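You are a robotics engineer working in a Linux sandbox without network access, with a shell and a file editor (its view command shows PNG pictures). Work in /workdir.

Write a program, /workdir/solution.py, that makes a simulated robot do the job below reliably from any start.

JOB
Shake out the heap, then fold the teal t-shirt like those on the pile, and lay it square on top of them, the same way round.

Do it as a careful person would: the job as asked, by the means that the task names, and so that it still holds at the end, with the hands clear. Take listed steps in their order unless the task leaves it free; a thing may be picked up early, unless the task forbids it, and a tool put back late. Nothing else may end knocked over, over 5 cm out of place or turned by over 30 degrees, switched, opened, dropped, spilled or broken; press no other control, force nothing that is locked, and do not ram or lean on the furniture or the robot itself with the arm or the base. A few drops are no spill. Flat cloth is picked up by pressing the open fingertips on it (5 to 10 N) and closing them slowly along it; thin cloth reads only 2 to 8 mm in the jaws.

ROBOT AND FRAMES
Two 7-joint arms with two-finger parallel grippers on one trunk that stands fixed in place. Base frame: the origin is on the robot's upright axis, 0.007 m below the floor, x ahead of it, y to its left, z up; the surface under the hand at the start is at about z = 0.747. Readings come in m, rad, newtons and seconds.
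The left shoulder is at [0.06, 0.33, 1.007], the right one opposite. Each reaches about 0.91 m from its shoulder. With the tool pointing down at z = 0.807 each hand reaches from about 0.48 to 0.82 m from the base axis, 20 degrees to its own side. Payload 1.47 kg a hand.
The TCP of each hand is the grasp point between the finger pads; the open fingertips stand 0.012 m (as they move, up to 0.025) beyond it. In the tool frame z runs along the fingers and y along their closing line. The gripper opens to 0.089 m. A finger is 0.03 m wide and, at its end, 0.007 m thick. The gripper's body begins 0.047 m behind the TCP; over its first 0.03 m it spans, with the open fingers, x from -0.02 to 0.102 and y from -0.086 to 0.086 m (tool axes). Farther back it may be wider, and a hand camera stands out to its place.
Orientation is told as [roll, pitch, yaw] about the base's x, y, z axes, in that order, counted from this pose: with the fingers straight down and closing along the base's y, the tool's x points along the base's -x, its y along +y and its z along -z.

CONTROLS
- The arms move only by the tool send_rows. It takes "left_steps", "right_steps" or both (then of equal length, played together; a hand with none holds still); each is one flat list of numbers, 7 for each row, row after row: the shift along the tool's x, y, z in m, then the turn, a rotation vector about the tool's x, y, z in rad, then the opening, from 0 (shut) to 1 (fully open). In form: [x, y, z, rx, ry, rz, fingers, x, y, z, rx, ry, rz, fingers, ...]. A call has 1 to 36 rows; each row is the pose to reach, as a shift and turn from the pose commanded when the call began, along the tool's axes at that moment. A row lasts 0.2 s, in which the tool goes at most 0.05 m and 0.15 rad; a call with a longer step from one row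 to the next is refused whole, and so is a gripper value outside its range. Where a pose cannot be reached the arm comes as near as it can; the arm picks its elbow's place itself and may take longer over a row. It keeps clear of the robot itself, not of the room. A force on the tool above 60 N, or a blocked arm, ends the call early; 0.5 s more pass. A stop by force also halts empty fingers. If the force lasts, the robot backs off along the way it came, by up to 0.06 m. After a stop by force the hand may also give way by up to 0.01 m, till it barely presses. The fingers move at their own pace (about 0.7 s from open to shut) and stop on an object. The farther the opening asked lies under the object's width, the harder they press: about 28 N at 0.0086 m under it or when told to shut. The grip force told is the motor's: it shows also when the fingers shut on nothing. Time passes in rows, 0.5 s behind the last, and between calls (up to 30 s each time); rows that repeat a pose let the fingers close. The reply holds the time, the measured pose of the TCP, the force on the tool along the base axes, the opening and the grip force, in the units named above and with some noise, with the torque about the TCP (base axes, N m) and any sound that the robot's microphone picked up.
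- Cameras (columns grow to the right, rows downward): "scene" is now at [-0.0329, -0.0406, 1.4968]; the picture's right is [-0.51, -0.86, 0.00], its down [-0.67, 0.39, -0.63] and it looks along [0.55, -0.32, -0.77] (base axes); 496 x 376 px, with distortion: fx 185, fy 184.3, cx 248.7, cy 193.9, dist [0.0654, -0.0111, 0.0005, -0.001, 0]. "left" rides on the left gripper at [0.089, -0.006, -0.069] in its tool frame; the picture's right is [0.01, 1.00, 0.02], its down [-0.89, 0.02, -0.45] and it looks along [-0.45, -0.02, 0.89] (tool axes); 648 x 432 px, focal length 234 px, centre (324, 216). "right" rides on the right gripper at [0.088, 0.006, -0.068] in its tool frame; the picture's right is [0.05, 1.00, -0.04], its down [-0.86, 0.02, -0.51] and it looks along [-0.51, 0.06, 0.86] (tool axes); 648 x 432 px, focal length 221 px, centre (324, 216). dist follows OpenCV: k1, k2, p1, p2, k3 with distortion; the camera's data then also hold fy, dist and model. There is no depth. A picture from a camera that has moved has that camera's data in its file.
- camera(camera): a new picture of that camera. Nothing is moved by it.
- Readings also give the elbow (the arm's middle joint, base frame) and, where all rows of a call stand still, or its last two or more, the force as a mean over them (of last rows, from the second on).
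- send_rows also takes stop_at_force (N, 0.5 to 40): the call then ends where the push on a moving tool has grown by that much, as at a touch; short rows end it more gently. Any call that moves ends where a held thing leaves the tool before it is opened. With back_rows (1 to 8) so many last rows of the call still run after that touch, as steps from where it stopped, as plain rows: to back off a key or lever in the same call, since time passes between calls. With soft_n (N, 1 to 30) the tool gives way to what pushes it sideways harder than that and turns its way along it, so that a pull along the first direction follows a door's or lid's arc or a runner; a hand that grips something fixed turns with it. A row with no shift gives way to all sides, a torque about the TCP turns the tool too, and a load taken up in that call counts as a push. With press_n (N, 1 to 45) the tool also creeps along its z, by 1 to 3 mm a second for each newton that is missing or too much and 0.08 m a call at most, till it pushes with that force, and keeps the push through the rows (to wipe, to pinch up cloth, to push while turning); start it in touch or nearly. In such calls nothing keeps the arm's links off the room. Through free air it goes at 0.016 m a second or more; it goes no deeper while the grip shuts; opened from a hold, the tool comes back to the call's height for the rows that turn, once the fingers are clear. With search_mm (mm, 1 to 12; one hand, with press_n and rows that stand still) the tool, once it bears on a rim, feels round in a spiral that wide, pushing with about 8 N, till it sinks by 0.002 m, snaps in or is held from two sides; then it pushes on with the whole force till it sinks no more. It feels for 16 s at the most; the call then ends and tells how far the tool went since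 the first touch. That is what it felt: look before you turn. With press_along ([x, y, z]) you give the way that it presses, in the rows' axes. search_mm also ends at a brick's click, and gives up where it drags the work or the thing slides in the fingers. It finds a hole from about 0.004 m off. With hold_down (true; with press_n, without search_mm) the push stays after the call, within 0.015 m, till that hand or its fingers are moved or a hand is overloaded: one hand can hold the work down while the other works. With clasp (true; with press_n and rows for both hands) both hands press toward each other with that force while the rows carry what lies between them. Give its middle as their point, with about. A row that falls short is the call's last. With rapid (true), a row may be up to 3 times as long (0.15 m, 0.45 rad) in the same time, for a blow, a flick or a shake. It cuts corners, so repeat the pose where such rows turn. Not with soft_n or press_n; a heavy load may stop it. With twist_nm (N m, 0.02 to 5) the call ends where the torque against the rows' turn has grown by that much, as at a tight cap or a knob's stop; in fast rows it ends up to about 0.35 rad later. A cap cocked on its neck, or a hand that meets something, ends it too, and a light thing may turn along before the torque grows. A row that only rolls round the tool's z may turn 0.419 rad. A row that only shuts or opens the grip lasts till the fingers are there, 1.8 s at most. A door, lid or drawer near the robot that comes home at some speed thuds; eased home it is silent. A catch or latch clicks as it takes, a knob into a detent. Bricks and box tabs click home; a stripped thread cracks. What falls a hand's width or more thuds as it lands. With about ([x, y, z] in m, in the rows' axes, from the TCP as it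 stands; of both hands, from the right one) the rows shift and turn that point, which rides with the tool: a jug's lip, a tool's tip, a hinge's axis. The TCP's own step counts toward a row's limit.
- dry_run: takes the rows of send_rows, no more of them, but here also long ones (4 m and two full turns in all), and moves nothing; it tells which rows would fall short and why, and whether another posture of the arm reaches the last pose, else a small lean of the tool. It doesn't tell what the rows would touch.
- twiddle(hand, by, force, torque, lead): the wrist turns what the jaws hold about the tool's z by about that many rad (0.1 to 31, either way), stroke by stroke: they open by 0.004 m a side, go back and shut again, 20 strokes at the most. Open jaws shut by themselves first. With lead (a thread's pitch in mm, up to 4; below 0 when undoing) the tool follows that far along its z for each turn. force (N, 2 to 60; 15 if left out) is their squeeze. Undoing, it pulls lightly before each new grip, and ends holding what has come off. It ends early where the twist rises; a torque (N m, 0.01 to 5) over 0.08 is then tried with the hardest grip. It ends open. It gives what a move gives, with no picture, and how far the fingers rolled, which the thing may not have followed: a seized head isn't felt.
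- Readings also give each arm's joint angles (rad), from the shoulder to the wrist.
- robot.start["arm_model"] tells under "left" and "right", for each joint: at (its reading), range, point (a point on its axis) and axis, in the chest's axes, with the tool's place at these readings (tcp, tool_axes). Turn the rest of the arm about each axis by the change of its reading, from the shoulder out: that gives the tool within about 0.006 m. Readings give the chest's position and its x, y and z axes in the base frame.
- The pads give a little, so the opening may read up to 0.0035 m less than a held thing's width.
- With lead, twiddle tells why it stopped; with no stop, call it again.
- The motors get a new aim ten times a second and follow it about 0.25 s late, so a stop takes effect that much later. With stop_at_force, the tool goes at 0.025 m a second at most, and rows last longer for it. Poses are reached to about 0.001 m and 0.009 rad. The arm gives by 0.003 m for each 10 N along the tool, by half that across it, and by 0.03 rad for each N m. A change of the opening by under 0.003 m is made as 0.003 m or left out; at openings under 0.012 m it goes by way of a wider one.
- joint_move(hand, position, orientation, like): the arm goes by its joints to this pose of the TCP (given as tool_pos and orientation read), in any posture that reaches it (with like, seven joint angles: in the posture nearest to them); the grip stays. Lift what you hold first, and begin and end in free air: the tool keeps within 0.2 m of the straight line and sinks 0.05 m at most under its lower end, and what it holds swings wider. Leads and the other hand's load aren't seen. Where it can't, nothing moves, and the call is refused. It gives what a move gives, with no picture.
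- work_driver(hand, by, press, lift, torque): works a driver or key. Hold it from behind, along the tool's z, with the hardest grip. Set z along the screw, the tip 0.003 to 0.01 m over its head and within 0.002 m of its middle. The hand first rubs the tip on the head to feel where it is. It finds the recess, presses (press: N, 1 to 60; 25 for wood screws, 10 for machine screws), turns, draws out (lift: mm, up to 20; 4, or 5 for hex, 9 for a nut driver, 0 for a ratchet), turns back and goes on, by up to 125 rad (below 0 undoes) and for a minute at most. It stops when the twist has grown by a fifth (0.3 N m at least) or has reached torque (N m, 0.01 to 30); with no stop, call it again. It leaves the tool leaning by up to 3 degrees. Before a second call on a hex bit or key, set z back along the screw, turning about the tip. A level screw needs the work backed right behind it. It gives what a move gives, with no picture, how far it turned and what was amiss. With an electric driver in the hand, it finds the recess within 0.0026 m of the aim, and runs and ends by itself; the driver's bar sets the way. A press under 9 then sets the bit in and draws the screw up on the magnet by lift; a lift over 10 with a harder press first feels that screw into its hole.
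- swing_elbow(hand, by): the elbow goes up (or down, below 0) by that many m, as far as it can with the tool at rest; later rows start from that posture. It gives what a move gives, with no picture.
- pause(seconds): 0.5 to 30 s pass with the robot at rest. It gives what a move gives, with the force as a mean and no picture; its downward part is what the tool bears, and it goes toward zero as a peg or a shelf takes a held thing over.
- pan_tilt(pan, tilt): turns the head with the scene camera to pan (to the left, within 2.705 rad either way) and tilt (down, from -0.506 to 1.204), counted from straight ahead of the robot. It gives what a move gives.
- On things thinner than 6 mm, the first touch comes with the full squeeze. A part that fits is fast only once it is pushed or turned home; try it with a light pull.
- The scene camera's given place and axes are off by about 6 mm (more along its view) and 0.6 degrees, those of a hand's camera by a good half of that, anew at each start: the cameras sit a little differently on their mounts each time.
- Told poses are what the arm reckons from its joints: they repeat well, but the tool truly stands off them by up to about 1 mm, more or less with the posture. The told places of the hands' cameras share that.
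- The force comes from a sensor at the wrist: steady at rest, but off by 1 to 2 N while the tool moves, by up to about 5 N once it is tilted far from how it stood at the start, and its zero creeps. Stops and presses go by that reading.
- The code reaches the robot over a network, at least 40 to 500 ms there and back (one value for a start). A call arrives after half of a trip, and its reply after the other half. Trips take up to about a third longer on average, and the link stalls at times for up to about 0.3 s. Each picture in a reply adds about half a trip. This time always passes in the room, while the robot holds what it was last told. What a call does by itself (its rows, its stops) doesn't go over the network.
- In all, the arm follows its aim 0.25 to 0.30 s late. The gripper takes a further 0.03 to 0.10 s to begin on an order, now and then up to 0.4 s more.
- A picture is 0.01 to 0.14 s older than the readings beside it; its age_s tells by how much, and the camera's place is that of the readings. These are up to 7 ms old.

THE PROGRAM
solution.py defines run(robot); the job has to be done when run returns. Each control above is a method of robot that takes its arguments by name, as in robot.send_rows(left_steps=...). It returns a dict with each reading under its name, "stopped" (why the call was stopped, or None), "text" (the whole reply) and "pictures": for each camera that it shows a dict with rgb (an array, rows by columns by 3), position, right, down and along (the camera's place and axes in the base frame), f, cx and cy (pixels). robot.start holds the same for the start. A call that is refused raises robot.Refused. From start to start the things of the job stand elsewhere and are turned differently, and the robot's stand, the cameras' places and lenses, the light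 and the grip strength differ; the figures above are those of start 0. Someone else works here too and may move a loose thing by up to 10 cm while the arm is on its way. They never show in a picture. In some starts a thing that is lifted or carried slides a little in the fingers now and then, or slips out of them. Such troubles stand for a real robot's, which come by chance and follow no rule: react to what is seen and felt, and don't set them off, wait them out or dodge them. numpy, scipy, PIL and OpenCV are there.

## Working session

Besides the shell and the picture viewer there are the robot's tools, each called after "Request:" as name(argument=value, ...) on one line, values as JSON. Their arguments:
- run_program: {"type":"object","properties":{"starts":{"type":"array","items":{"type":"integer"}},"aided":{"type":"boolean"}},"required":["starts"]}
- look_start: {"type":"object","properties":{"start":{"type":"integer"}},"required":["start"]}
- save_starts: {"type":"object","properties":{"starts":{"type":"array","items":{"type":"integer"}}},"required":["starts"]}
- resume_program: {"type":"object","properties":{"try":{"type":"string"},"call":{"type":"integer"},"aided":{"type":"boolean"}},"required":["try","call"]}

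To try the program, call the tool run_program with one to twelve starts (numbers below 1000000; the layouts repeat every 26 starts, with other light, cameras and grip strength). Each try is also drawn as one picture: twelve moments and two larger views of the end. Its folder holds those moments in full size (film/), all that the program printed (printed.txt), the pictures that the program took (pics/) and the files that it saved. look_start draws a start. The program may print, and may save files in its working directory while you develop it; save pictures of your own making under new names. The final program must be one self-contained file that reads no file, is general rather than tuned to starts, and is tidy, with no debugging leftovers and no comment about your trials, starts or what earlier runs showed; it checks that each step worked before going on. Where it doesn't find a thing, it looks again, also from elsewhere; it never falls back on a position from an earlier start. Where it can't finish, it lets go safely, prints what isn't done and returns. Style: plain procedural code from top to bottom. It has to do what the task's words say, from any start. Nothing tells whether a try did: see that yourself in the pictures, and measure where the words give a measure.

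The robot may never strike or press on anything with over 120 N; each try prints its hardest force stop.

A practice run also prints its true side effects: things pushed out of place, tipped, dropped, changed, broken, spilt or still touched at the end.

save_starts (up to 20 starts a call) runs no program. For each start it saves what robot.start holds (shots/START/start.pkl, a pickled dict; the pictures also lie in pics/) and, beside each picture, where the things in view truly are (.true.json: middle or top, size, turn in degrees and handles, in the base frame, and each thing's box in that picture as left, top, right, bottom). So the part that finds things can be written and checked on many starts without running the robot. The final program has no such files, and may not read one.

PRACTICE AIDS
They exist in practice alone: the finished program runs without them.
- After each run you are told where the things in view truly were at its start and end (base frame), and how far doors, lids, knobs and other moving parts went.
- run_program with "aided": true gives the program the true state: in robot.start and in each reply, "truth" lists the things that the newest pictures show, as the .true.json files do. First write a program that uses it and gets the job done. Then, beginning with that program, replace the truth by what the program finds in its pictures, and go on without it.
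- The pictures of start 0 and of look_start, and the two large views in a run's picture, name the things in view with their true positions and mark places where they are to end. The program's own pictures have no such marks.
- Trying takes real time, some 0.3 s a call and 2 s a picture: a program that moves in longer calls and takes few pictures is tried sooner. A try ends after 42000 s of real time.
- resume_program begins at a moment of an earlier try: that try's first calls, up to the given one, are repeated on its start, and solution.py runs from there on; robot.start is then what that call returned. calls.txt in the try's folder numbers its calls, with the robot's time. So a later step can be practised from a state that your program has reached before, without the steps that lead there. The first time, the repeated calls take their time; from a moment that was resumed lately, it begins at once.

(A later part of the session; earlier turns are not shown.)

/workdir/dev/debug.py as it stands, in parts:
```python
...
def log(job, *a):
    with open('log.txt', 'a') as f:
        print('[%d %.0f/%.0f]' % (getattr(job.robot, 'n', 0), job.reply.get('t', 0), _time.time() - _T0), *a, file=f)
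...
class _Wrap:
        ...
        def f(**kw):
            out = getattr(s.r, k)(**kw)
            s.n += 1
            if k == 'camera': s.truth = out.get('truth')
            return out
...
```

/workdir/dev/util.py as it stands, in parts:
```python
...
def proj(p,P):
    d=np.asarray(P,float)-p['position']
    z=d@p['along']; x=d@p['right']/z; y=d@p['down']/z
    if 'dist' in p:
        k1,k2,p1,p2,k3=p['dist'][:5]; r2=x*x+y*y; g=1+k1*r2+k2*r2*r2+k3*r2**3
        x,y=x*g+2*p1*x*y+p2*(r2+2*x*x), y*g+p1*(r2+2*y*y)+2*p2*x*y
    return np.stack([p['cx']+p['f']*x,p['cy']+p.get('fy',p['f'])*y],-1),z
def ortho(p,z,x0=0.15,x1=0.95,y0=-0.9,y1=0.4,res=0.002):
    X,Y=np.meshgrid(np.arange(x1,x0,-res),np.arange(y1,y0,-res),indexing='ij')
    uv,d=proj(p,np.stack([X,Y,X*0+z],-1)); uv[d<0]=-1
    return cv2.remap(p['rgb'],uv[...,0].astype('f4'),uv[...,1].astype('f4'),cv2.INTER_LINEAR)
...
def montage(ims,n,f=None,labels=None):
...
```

```bash
cd /workdir; for s in 0 1 2 3 4 5 6 7 8 9 10 12; do echo "== $s"; grep -E "STATE|PAIR|ROPE|hanging:|lay plan|!!" runs/007_start$s/log.txt | grep -v "stop_at_force" | sed -E 's/([0-9]\.[0-9]{3})[0-9]+/\1/g; s/array//g' | cut -c1-150 | awk '{printf "%s | ", $0} /lay plan|ROPE/{print ""}' | sed -E 's/\[[0-9]+ [0-9]+\/[0-9]+\]//g' | cut -c1-330; done 2>&1 | head -60
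```

```text
== 0
 STATE flat 0.087 creased 0.049 open 0.171 print 0.0 |  ROPE 0.0 [([ 0.51 , -0.272])] | 
 STATE flat 0.066 creased 0.022 open 0.333 print 0.0 |  ROPE 0.370 [([ 0.505, -0.288]), ([ 0.49 , -0.658])] | 
 STATE flat 0.056 creased 0.011 open 0.470 print 0.0 |  ROPE 0.437 [([ 0.439, -0.212]), ([ 0.474, -0.649])] | 
 hanging: span 0.468 error 0.006 open 0.554 print 0.0 |  lay plan [ 1.    -1.    -1.571  0.6   -0.37 ] | 
 STATE flat 0.039 creased 0.003 open 0.607 print 0.0 |  PAIR ('shoulder', 'shoulder') [([ 0.527, -0.188]), ([ 0.379, -0.362])] |  hanging: span 0.234 error 0.011 open 0.751 print 0.002 |  lay plan [ 0.     1.    -1.571  0.34  -0.25 ] | 
 STATE flat 0.016 creased 0.009 open 0.836 print 0.0 |  ROPE 0.0 [([ 0.433, -0.429])] | 
 STATE flat 0.067 creased 0.018 open 0.353 print 0.0 |  ROPE 0.388 [([ 0.522, -0.254]), ([ 0.482, -0.64 ])] | 
 STATE flat 0.057 creased 0.014 open 0.412 print 0.0 |  ROPE 0.424 [([ 0.414, -0.232]), ([ 0.479, -0.652])] | 
 hanging: span 0.453 error 0.015 open 0.408 print 0.0 |  lay plan [ 0.    -1.    -1.571  0.52  -0.45 ] | 
== 1
 STATE flat 0.087 creased 0.042 open 0.217 print 0.000 |  ROPE 0.0 [([ 0.371, -0.333])] | 
 STATE flat 0.064 creased 0.018 open 0.364 print 0.0 |  ROPE 0.385 [([ 0.489, -0.235]), ([ 0.364, -0.6  ])] | 
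 STATE flat 0.053 creased 0.010 open 0.487 print 0.0 |  ROPE 0.442 [([ 0.374, -0.16 ]), ([ 0.373, -0.602])] | 
 STATE flat 0.063 creased 0.022 open 0.372 print 0.0 |  ROPE 0.466 [([ 0.516, -0.158]), ([ 0.377, -0.604])] | 
 hanging: span 0.501 error 0.003 open 0.591 print 0.001 |  lay plan [ 0.    -1.    -1.571  0.54  -0.35 ] | 
 STATE flat 0.033 creased 0.001 open 0.680 print 0.002 |  PAIR ('hem', 'cuff') [([ 0.538, -0.12 ]), ([ 0.305, -0.275])] |  hanging: span 0.306 error 0.010 open 0.774 print 0.0 |  lay plan [ 0.004 -1.    -1.371  0.66  -0.25 ] | 
 STATE flat 0.006 creased 0.004 open 0.951 print 0.0 |   mv r [ 0.582  0.18   0.824 -0.596  0.018 -0.025] F[-0.3, 0.5, -0.1] g50.0  !! None ['right hand out of reach, approached as far as the |   mv r [ 0.58   0.178  0.846 -0.596  0.018 -0.025] F[-0.5, 0.3, 0.0] g50.0  !! None ['right hand out of reach, approached as far as the 
== 2
 STATE flat 0.088 creased 0.048 open 0.193 print 0.0 |  ROPE 0.0 [([ 0.622, -0.209])] | 
 STATE flat 0.063 creased 0.018 open 0.368 print 0.0 |  ROPE 0.350 [([ 0.544, -0.252]), ([ 0.504, -0.601])] | 
 STATE flat 0.072 creased 0.023 open 0.293 print 0.0 |  ROPE 0.428 [([ 0.566, -0.172]), ([ 0.538, -0.6  ])] | 
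 hanging: span 0.450 error 0.006 open 0.610 print 0.0 |  lay plan [ 0.    -1.    -1.571  0.6   -0.31 ] | 
 STATE flat 0.031 creased 0.003 open 0.667 print 0.0 |  PAIR ('hem', 'hem') [([ 0.383, -0.114]), ([ 0.344, -0.383])] |  hanging: span 0.284 error 0.010 open 0.763 print 0.002 |  lay plan [ 0.     1.    -1.571  0.32  -0.27 ] | 
 STATE flat 0.015 creased 0.005 open 0.844 print 0.0 |  PAIR ('hem', 'hem') [([ 0.325, -0.136]), ([ 0.323, -0.416])] |  hanging: span 0.281 error 0.010 open 0.747 print 0.003 |  lay plan [ 0.     1.    -1.571  0.32  -0.27 ] | 
 STATE flat 0.008 creased 0.004 open 0.928 print 0.0 | 
== 3
 STATE flat 0.086 creased 0.045 open 0.189 print 0.0 |  ROPE 0.0 [([ 0.657, -0.2  ])] | 
 STATE flat 0.057 creased 0.015 open 0.430 print 0.0 |  ROPE 0.439 [([ 0.499, -0.221]), ([ 0.625, -0.642])] | 
 hanging: span 0.467 error 0.006 open 0.578 print 0.0 |  lay plan [ 0.812  1.    -1.771  0.36  -0.33 ] | 
 STATE flat 0.048 creased 0.007 open 0.515 print 0.002 |  PAIR ('hem', 'hem') [([ 0.585, -0.238]), ([ 0.496, -0.507])] |  STATE flat 0.058 creased 0.019 open 0.385 print 0.0 |  ROPE 0.329 [([ 0.494, -0.231]), ([ 0.545, -0.557])] | 
 STATE flat 0.061 creased 0.015 open 0.412 print 0.003 |  ROPE 0.454 [([ 0.483, -0.217]), ([ 0.633, -0.645])] | 
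 hanging: span 0.460 error 0.010 open 0.472 print 0.0 |  lay plan [ 0.    -1.    -1.571  0.52  -0.45 ] | 
 STATE flat 0.057 creased 0.016 open 0.447 print 0.0 |  ROPE 0.0 [([ 0.527, -0.674])] | 
 STATE flat 0.068 creased 0.024 open 0.337 print 0.000 |  ROPE 0.468 [([ 0.455, -0.201]), ([ 0.617, -0.64 ])] | 
== 4
 STATE flat 0.087 creased 0.045 open 0.189 print 0.0 |  ROPE 0.0 [([ 0.568, -0.355])] | 
 STATE flat 0.060 creased 0.018 open 0.377 print 0.0 |  ROPE 0.383 [([ 0.573, -0.358]), ([ 0.618, -0.739])] | 
 STATE flat 0.068 creased 0.021 open 0.330 print 0.0 |  ROPE 0.412 [([ 0.586, -0.326]), ([ 0.617, -0.737])] | 
 STATE flat 0.064 creased 0.017 open 0.360 print 0.0 |  ROPE 0.405 [([ 0.488, -0.332]), ([ 0.605, -0.72 ])] | 
 STATE flat 0.064 creased 0.015 open 0.366 print 0.0 |  ROPE 0.407 [([ 0.612, -0.324]), ([ 0.615, -0.731])] | 
 STATE flat 0.064 creased 0.018 open 0.354 print 0.0 |  ROPE 0.409 [([ 0.496, -0.332]), ([ 0.606, -0.727])] | 
 STATE flat 0.066 creased 0.017 open 0.349 print 0.0 |  ROPE 0.400 [([ 0.601, -0.332]), ([ 0.612, -0.732])] | 
== 5
 STATE flat 0.090 creased 0.045 open 0.207 print 0.0 |  ROPE 0.0 [([ 0.6  , -0.456])] | 
 STATE flat 0.063 creased 0.019 open 0.372 print 0.0 |  ROPE 0.444 [([ 0.507, -0.204]), ([ 0.57 , -0.644])] | 
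 hanging: span 0.465 error 0.004 open 0.647 print 0.003 |  lay plan [ 0.804 -1.    -1.371  0.66  -0.35 ] | 
 STATE flat 0.028 creased 0.003 open 0.721 print 0.002 |  PAIR ('shoulder', 'shoulder') [([ 0.515, -0.182]), ([ 0.4 , -0.38])] |  hanging: span 0.233 error 0.011 open 0.733 print 0.0 |  lay plan [ 0.627 -1.    -1.471  0.7   -0.29 ] | 
 STATE flat 0.009 creased 0.005 open 0.905 print 0.0 | 
== 6
 STATE flat 0.088 creased 0.045 open 0.217 print 0.0 |  ROPE 0.0 [([ 0.396, -0.396])] | 
 STATE flat 0.079 creased 0.033 open 0.267 print 0.0 |  ROPE 0.259 [([ 0.516, -0.36 ]), ([ 0.662, -0.574])] | 
 STATE flat 0.053 creased 0.010 open 0.485 print 0.002 |  ROPE 0.432 [([ 0.417, -0.222]), ([ 0.658, -0.58 ])] | 
 hanging: span 0.464 error 0.012 open 0.457 print 0.002 |  lay plan [ 0.    -1.    -1.571  0.52  -0.45 ] | 
 STATE flat 0.046 creased 0.006 open 0.540 print 0.002 |  PAIR ('hem', 'sleeve') [([ 0.53 , -0.226]), ([ 0.523, -0.673])] |  STATE flat 0.085 creased 0.045 open 0.213 print 0.0 |  ROPE 0.0 [([ 0.501, -0.259])] | 
 STATE flat 0.061 creased 0.018 open 0.384 print 0.0 |  ROPE 0.431 [([ 0.454, -0.186]), ([ 0.655, -0.569])] | 
 hanging: span 0.465 error 0.005 open 0.533 print 0.0 |  lay plan [ 0.    -1.    -1.571  0.52  -0.45 ] | 
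 STATE flat 0.042 creased 0.004 open 0.588 print 0.0 |  PAIR ('hem', 'sleeve') [([ 0.525, -0.215]), ([ 0.387, -0.647])] |  hanging: span 0.447 error 0.017 open 0.395 print 0.0 |  lay plan [ 0.    -1.    -1.571  0.5   -0.45 ] | 
== 7
 STATE flat 0.087 creased 0.047 open 0.179 print 7.2e-05 |  ROPE 0.0 [([ 0.412, -0.395])] | 
```

```bash
cd /workdir && python3 dev/show.py 007_start0,007_start1,007_start2 'rope|pair|hang|fold' 0.75 8 && python3 -c "
import cv2;print(cv2.imread('view/a.png').shape)"
```

```text
(1200, 2040, 3)
```

View /workdir/view/a.png

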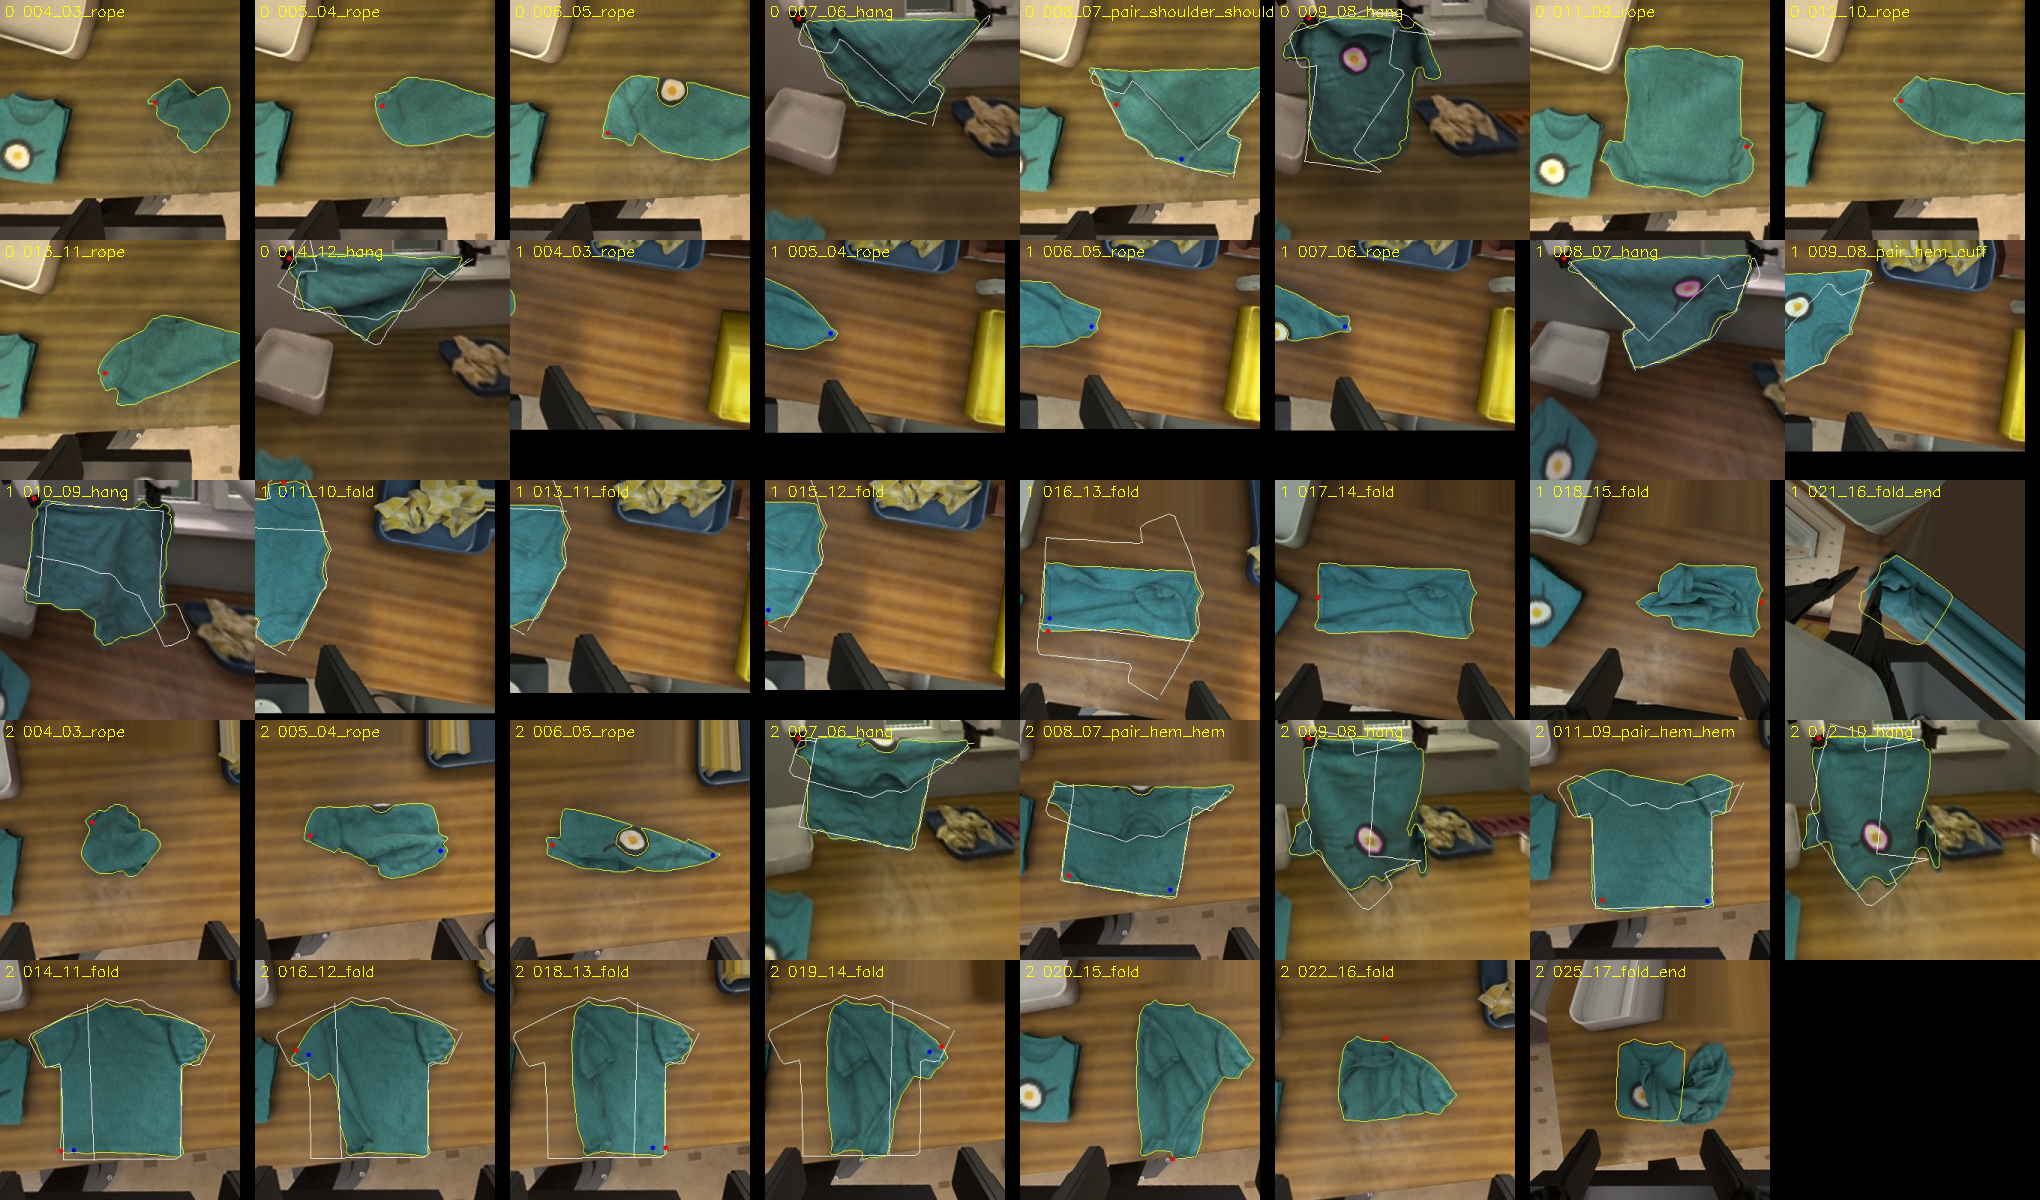

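```bash
cd /workdir && cat > dev/seq.py <<'EOF'
# seq.py scale ncol half run:first:last ...   ortho crops of the hand photos, centred on the true shirt
from t_fit import *
sc=float(sys.argv[1]); n=int(sys.argv[2]); half=float(sys.argv[3])
ims=[];L=[]
for a in sys.argv[4:]:
    d,*r=a.split(':'); fs=sorted(glob.glob(f'runs/{d}/ph*.pkl'))
    ks=[int(f[-7:-4]) for f in fs]
    if len(r)==2: ks=[k for k in ks if int(r[0])<=k<=int(r[1])] if int(r[0])>0 else ks[int(r[0]):]
    elif len(r)==1: ks=[int(k) if int(k)>0 else ks[int(k)] for k in r[0].split(',')]
    for k in ks:
        P=pickle.load(gzip.open(f'runs/{d}/ph{k:03d}.pkl')); p=P['picture']; job=SimpleNamespace(**P['job'])
        T=[t for t in P['truth'] if t['name']=='teal t-shirt']
        N=int(2*half/0.002*sc)
        if P['hand']=='scene':
            c=proj(p,T[0]['centre'] if T else P['reply']['right_tool_pos'])[0].astype(int); h=int(half*330)
            im=cv2.resize(np.pad(p['rgb'],((h,h),(h,h),(0,0)))[c[1]:c[1]+2*h,c[0]:c[0]+2*h],(N,N),interpolation=cv2.INTER_CUBIC)
        else:
            c=T[0]['centre'] if T else p['position']
            im=ortho(p,job.table+.01,c[0]-half,c[0]+half,c[1]-half,c[1]+half,0.002/sc)
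        ims.append(im);L.append(d.split('start')[1]+' #%d'%k)
montage(ims,n,'view/a.png',L)
EOF
python3 - <<'EOF'
import pickle,gzip
P=pickle.load(gzip.open('/workdir/runs/007_start1/ph017.pkl'));print(P['truth'][0])
EOF
python3 dev/seq.py 1.3 5 0.28 007_start1:11,13,15,16,17,18,19,20 007_start2:22,23,24 007_start5:-9:0; grep -A14 "photo 17" runs/007_start1/log.txt | cut -c1-200
```

```text
{'name': 'teal t-shirt', 'centre': [0.509, -0.31, 0.756], 'corners': [[0.433, -0.092, 0.76], [0.408, -0.492, 0.749], [0.586, -0.493, 0.754], [0.61, -0.098, 0.754]], 'top_z': 0.785, 'own_corners': [[0.462, -0.093, 0.76], [0.552, -0.129, 0.761], [0.465, -0.417, 0.754], [0.516, -0.399, 0.775]], 'lies_open': 0.48, 'neck': [0.477, -0.498, 0.75]}
[93 296/2758] photo 17 right {'own_corners': [[0.462, -0.093, 0.76], [0.552, -0.129, 0.761], [0.465, -0.417, 0.754], [0.516, -0.399, 0.775]], 'neck': [0.477, -0.498, 0.75], 'lies_open': 0.48, 'top_z':
[94 300/2762]  mv r [ 0.52  -0.106  0.785 -0.083  0.004 -0.002] F[-0.3, 0.4, 0.1] g45.4  
[95 302/2787]  mv r [ 0.518 -0.127  0.782 -0.084  0.004 -0.002] F[-0.4, 0.6, 0.4] g1.4 {'press_n': 7} 
[96 306/2851]  mv r [ 0.492 -0.452  0.798 -0.082  0.     0.002] F[-0.2, 0.8, 0.4] g1.4  
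[97 308/2875]  mv r [ 0.489 -0.492  0.867 -0.082  0.     0.002] F[-0.6, 0.4, -0.4] g29.5  
[98 310/2877]  mv r [ 0.453 -0.29   1.004  0.002 -0.006 -0.358] F[-0.4, 0.1, 0.1] g88.9  
[99 310/2878] photo 18 right {'own_corners': [[0.522, -0.331, 0.762], [0.502, -0.299, 0.764], [0.464, -0.42, 0.753], [0.514, -0.406, 0.77]], 'neck': [0.477, -0.502, 0.75], 'lies_open': 0.32, 'top_z': 
[100 314/2886]  mv r [ 0.502 -0.485  0.791 -0.081  0.004 -0.001] F[-0.3, 0.4, 0.0] g69.8  
[101 316/2917]  mv r [ 0.504 -0.454  0.788 -0.083  0.004 -0.   ] F[-0.2, 0.3, 0.2] g1.4 {'press_n': 7} 
[102 320/2966]  mv r [ 0.413 -0.068  1.123 -0.587  0.006  0.002] F[0.0, 0.4, -0.5] g1.4  
[103 320/2968] photo 19 scene {'own_corners': [[0.453, -0.112, 0.788], [0.443, -0.084, 0.78], [0.401, -0.209, 0.752], [0.448, -0.068, 1.033]], 'neck': [0.446, -0.105, 0.954], 'lies_open': 0.19, 'top_z
[104 324/3013]  mv r [ 0.572  0.164  0.824 -0.598  0.018 -0.029] F[-0.5, 0.0, 0.3] g1.4  
[105 324/3015] photo 20 scene {'own_corners': [[0.458, -0.096, 0.784], [0.446, -0.07, 0.772], [0.358, -0.158, 0.752], [0.564, 0.124, 0.792]], 'neck': [0.51, 0.025, 0.802], 'lies_open': 0.34, 'top_z': 
[106 326/3036]  mv r [ 0.582  0.18   0.824 -0.596  0.018 -0.025] F[-0.3, 0.5, -0.1] g50.0  !! None ['right hand out of reach, approached as far as the arm can: row 3 (row 3: the arm is stretched; shor
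[107 327/3040]  mv r [ 0.58   0.178  0.846 -0.596  0.018 -0.025] F[-0.5, 0.3, 0.0] g50.0  !! None ['right hand out of reach, approached as far as the arm can: row 2 (row 2: the arm is stretched; short
```

View /workdir/view/a.png

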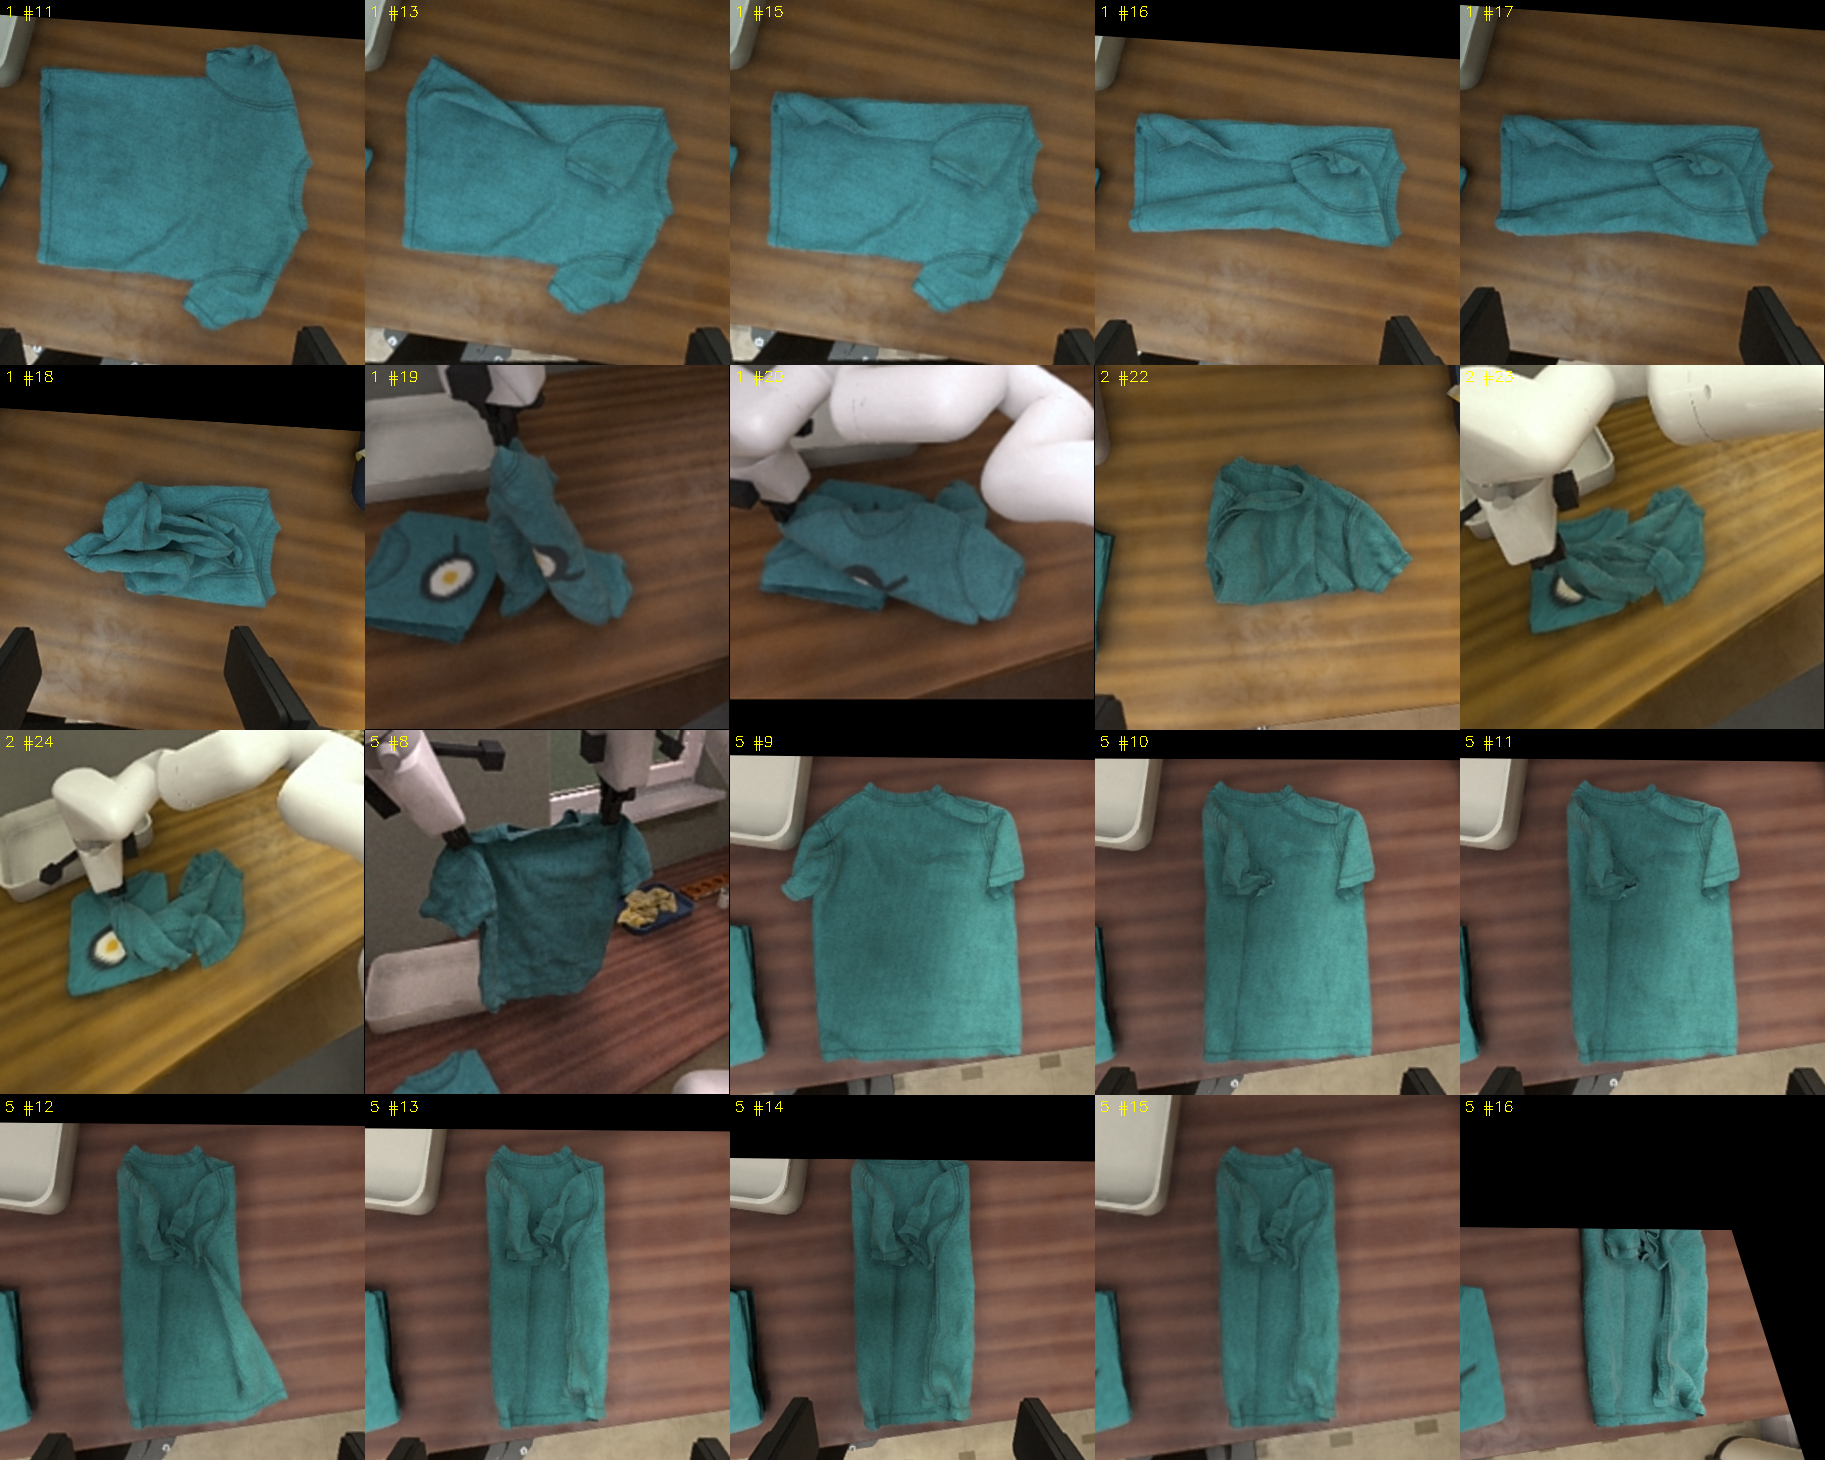

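```bash
cd /workdir && cat > dev/pinches.py <<'EOF'
from util import *
for d in sorted(glob.glob('runs/%s*'%sys.argv[1])):
    tb=pickle.load(gzip.open(sorted(glob.glob(d+'/ph*.pkl'))[-1]))['job']['table']
    o=[]
    for l in open(d+'/log.txt'):
        if "'press_n': 7" in l:
            o.append('/'.join('%.0f,F%.0f,g%s'%(1000*(float(m[0].split()[2])-tb-.0255),float(m[1].split(',')[2]),m[2]) for m in re.findall(r'[lr] \[(.*?)\] F\[(.*?)\] g([\d.]+)',l)))
    print(d[5:],' '.join(o))
EOF
python3 dev/pinches.py 007; python3 dev/pinches.py 006 | head -4; cat runs/007_start1/calls.txt | sed -n 90,95p | cut -c1-160
```

```text
007_start0 2,F7,g5.8 3,F7,g4.0 1,F7,g7.9/1,F7,g4.3 1,F7,g7.6/1,F7,g6.1 3,F7,g7.9 1,F7,g3.6 3,F6,g6.8/-1,F6,g3.6
007_start1 4,F7,g7.2 4,F7,g7.2 1,F7,g7.9/4,F6,g7.9 2,F8,g2.9/3,F6,g6.5 3,F8,g6.8/2,F6,g3.6 3,F5,g5.8 4,F4,g2.2 4,F6,g4.0 3,F6,g7.2 9,F0,g1.4 15,F0,g1.4
007_start10 2,F7,g6.0 1,F6,g4.7/-1,F7,g5.3 2,F7,g3.5/1,F7,g8.5 3,F7,g7.5/3,F7,g7.3 2,F7,g8.8/1,F8,g4.7 4,F6,g8.0 1,F7,g3.5/1,F6,g4.5
007_start12 1,F7,g8.1 3,F7,g8.4 4,F7,g8.4 1,F6,g3.1 0,F7,g2.8/0,F7,g8.1 4,F8,g8.1/1,F7,g2.0 0,F7,g3.6
007_start2 5,F7,g6.4 2,F7,g3.2 3,F6,g7.2/1,F7,g5.6 2,F7,g6.0/2,F8,g6.4 2,F8,g6.4/2,F7,g6.8 5,F5,g3.2 2,F4,g2.4 3,F6,g2.4 3,F1,g0.8 6,F8,g3.2 17,F1,g1.6
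007_start3 2,F6,g4.0 1,F6,g4.3/2,F6,g3.3 5,F8,g3.6/2,F8,g2.0 2,F7,g4.0 2,F6,g4.0/1,F7,g3.6 1,F7,g5.3 3,F7,g4.0/-0,F5,g4.3
007_start4 4,F6,g7.6 2,F7,g8.5 3,F8,g8.5 3,F7,g8.0 2,F6,g7.1 3,F7,g8.7 4,F7,g8.5
007_start5 0,F7,g7.2 -1,F7,g3.4/0,F7,g4.9 1,F7,g8.0/1,F7,g7.2 4,F5,g3.4 4,F6,g4.2 5,F5,g4.2 1,F6,g1.9 7,F0,g0.0 17,F-0,g0.0
007_start6 13,F7,g8.3 3,F7,g7.7 0,F7,g3.6/1,F7,g4.1 0,F7,g3.6/2,F8,g6.8 -1,F8,g2.4 1,F7,g7.7/-1,F7,g3.2 0,F7,g7.1/2,F6,g6.5
007_start7 10,F8,g7.7 3,F7,g8.7 1,F7,g7.7 2,F7,g4.0 -1,F6,g3.1/2,F6,g6.8 -1,F6,g2.8 2,F7,g3.1/0,F6,g3.1
007_start8 3,F7,g6.8 3,F7,g7.3 2,F8,g6.8/-1,F7,g4.4 3,F7,g8.1/2,F7,g7.3 3,F7,g8.3 0,F7,g3.6/2,F7,g7.5 2,F6,g6.8
007_start9 7,F7,g8.5 7,F7,g8.2 5,F7,g6.8 2,F9,g4.8 4,F5,g4.8 3,F7,g3.7 3,F6,g4.8
006_start0 3,F7,g7.6 3,F7,g6.5 3,F8,g3.6
006_start1 4,F7,g7.9 4,F7,g6.1 4,F6,g7.2
006_start10 1,F8,g6.0 1,F6,g4.5 1,F7,g3.5
006_start12 0,F6,g8.1 3,F6,g8.4 2,F6,g4.5 2,F6,g5.9
90 290.2 s send_rows
91 292.5 s send_rows
92 296.3 s send_rows
93 296.4 s camera
94 299.8 s send_rows
95 301.9 s send_rows
```

```bash
cd /workdir && grep -h -B1 '!!' runs/007_start{0,1,2,3,4,5,6,7,8,9,10,12}/log.txt | grep '!!' | grep -v "stop_at_force': 4" | sed -E 's/.*!!//; s/[0-9]+(\.[0-9]+)?/N/g' | cut -c1-170 | sort | uniq -c; for s in 1 3 6 7 8 9 10 12; do grep -E '!!' runs/007_start$s/log.txt | grep -E "left|leave|lost|slip" | grep -v stretched | grep -v "grown" | sed "s/^/$s /" | cut -c1-260; done | head -20; python3 dev/seq.py 0.7 9 0.3 007_start3:4:30 007_start6:4:30 007_start7:4:30 007_start8:4:30 007_start10:4:30
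```

```text
      2  None ['right hand out of reach, approached as far as the arm can: row N (row N: the arm is stretched; short by N m and N rad)']
      1  None ['right hand out of reach, approached as far as the arm can: row N (row N: the arm would meet the other arm; short by N m and N rad)']
     15  stopped in row N (left hand): the force on the tool changed by as much as was asked; the commanded pose now lies on the row's line, as far along as the tool got ["stoppe
     16  stopped in row N (right hand): the force on the tool changed by as much as was asked; the commanded pose now lies on the row's line, as far along as the tool got ["stopp
1 [34 115/1049]  mv l [ 0.5    0.025  1.304 -1.571 -0.22  -0.307] F[-0.7, -0.2, 0.6] g7.6 r [ 0.5   -0.465  1.306 -1.57  -0.061 -0.192] F[-0.2, 1.7, -0.5] g4.0 {'stop_at_force': 1.5} !! stopped in row 3 (left hand): the force on the tool changed by as much as 
1 [47 163/1525]  mv l [ 0.5    0.038  1.306 -1.569 -0.207 -0.319] F[-1.0, -0.4, 1.2] g2.9 r [ 0.5   -0.477  1.306 -1.572 -0.071 -0.204] F[-0.3, 1.7, -0.3] g4.0 {'stop_at_force': 1.5} !! stopped in row 3 (left hand): the force on the tool changed by as much as 
1 [58 207/1949]  mv l [ 0.5   -0.059  1.306 -1.574 -0.328 -0.376] F[-1.0, 0.0, 1.4] g3.6 r [ 0.499 -0.382  1.308 -1.575 -0.02  -0.171] F[0.0, 1.8, -0.1] g3.6 {'stop_at_force': 1.5} !! stopped in row 3 (left hand): the force on the tool changed by as much as wa
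3 [26 68/462]  mv l [ 0.5    0.02   1.29  -1.571 -0.202 -0.291] F[0.0, -0.9, -0.3] g4.3 r [ 0.501 -0.462  1.291 -1.571 -0.044 -0.147] F[-0.6, 1.0, 0.1] g3.3 {'stop_at_force': 1.5} !! stopped in row 3 (left hand): the force on the tool changed by as much as was
3 [59 182/1576]  mv l [ 0.5    0.018  1.29  -1.573 -0.19  -0.265] F[0.2, -1.0, 0.2] g4.0 r [ 0.501 -0.458  1.29  -1.573 -0.042 -0.138] F[-0.6, 1.0, -0.5] g3.6 {'stop_at_force': 1.5} !! stopped in row 2 (left hand): the force on the tool changed by as much as w
3 [78 254/2385]  mv l [ 0.5    0.007  1.29  -1.572 -0.2   -0.282] F[-0.1, -0.6, -0.1] g4.0 r [ 0.502 -0.449  1.29  -1.566 -0.039 -0.133] F[-0.4, 0.5, -0.3] g4.3 {'stop_at_force': 1.5} !! stopped in row 2 (left hand): the force on the tool changed by as much as
6 [45 156/1423]  mv l [ 0.501  0.017  1.304 -1.571 -0.229 -0.318] F[-0.8, -0.9, -0.5] g3.6 r [ 0.5   -0.457  1.306 -1.571 -0.051 -0.182] F[-0.6, 1.6, -0.5] g6.5 {'stop_at_force': 1.5} !! stopped in row 2 (left hand): the force on the tool changed by as much as
6 [77 270/2760]  mv l [ 0.5    0.011  1.303 -1.575 -0.245 -0.331] F[-0.7, -0.6, -0.6] g4.8 r [ 0.499 -0.451  1.304 -1.571 -0.049 -0.178] F[-0.7, 0.6, 0.0] g3.6 {'stop_at_force': 1.5} !! stopped in row 2 (left hand): the force on the tool changed by as much as 
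8 [47 173/1613]  mv l [ 0.5    0.018  1.288 -1.572 -0.2   -0.279] F[0.1, -2.1, -0.8] g4.4 r [ 0.499 -0.46   1.29  -1.574 -0.036 -0.133] F[0.1, 1.3, -0.6] g3.9 {'stop_at_force': 1.5} !! stopped in row 3 (left hand): the force on the tool changed by as much as w
10 [26 81/603]  mv l [ 0.501  0.028  1.302 -1.573 -0.205 -0.297] F[0.2, -0.8, -0.3] g4.5 r [ 0.499 -0.467  1.303 -1.572 -0.059 -0.181] F[-0.5, 1.4, -0.1] g4.7 {'stop_at_force': 1.5} !! stopped in row 3 (left hand): the force on the tool changed by as much as w
10 [37 124/1026]  mv l [ 0.501  0.016  1.301 -1.57  -0.223 -0.314] F[0.1, -1.2, -0.3] g3.5 r [ 0.5   -0.456  1.303 -1.572 -0.045 -0.171] F[-0.3, 1.6, -0.2] g4.7 {'stop_at_force': 1.5} !! stopped in row 3 (left hand): the force on the tool changed by as much as
10 [51 169/1463]  mv l [ 0.499 -0.07   1.302 -1.571 -0.345 -0.387] F[0.0, -0.9, 0.1] g3.2 r [ 0.5   -0.371  1.302 -1.572 -0.014 -0.14 ] F[-0.4, 1.4, 0.0] g3.5 {'stop_at_force': 1.5} !! stopped in row 2 (left hand): the force on the tool changed by as much as w
10 [83 287/2964]  mv l [ 0.501  0.027  1.302 -1.576 -0.215 -0.308] F[-0.1, -1.0, -0.1] g3.5 r [ 0.501 -0.47   1.302 -1.569 -0.057 -0.19 ] F[-0.6, 0.7, -0.4] g4.5 {'stop_at_force': 1.5} !! stopped in row 3 (left hand): the force on the tool changed by as much a
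12 [50 196/1699]  mv l [ 0.501  0.015  1.291 -1.573 -0.202 -0.279] F[0.4, -1.0, -0.5] g2.8 r [ 0.501 -0.455  1.291 -1.565 -0.044 -0.147] F[0.2, 0.7, -0.3] g3.9 {'stop_at_force': 1.5} !! stopped in row 3 (left hand): the force on the tool changed by as much as 
```

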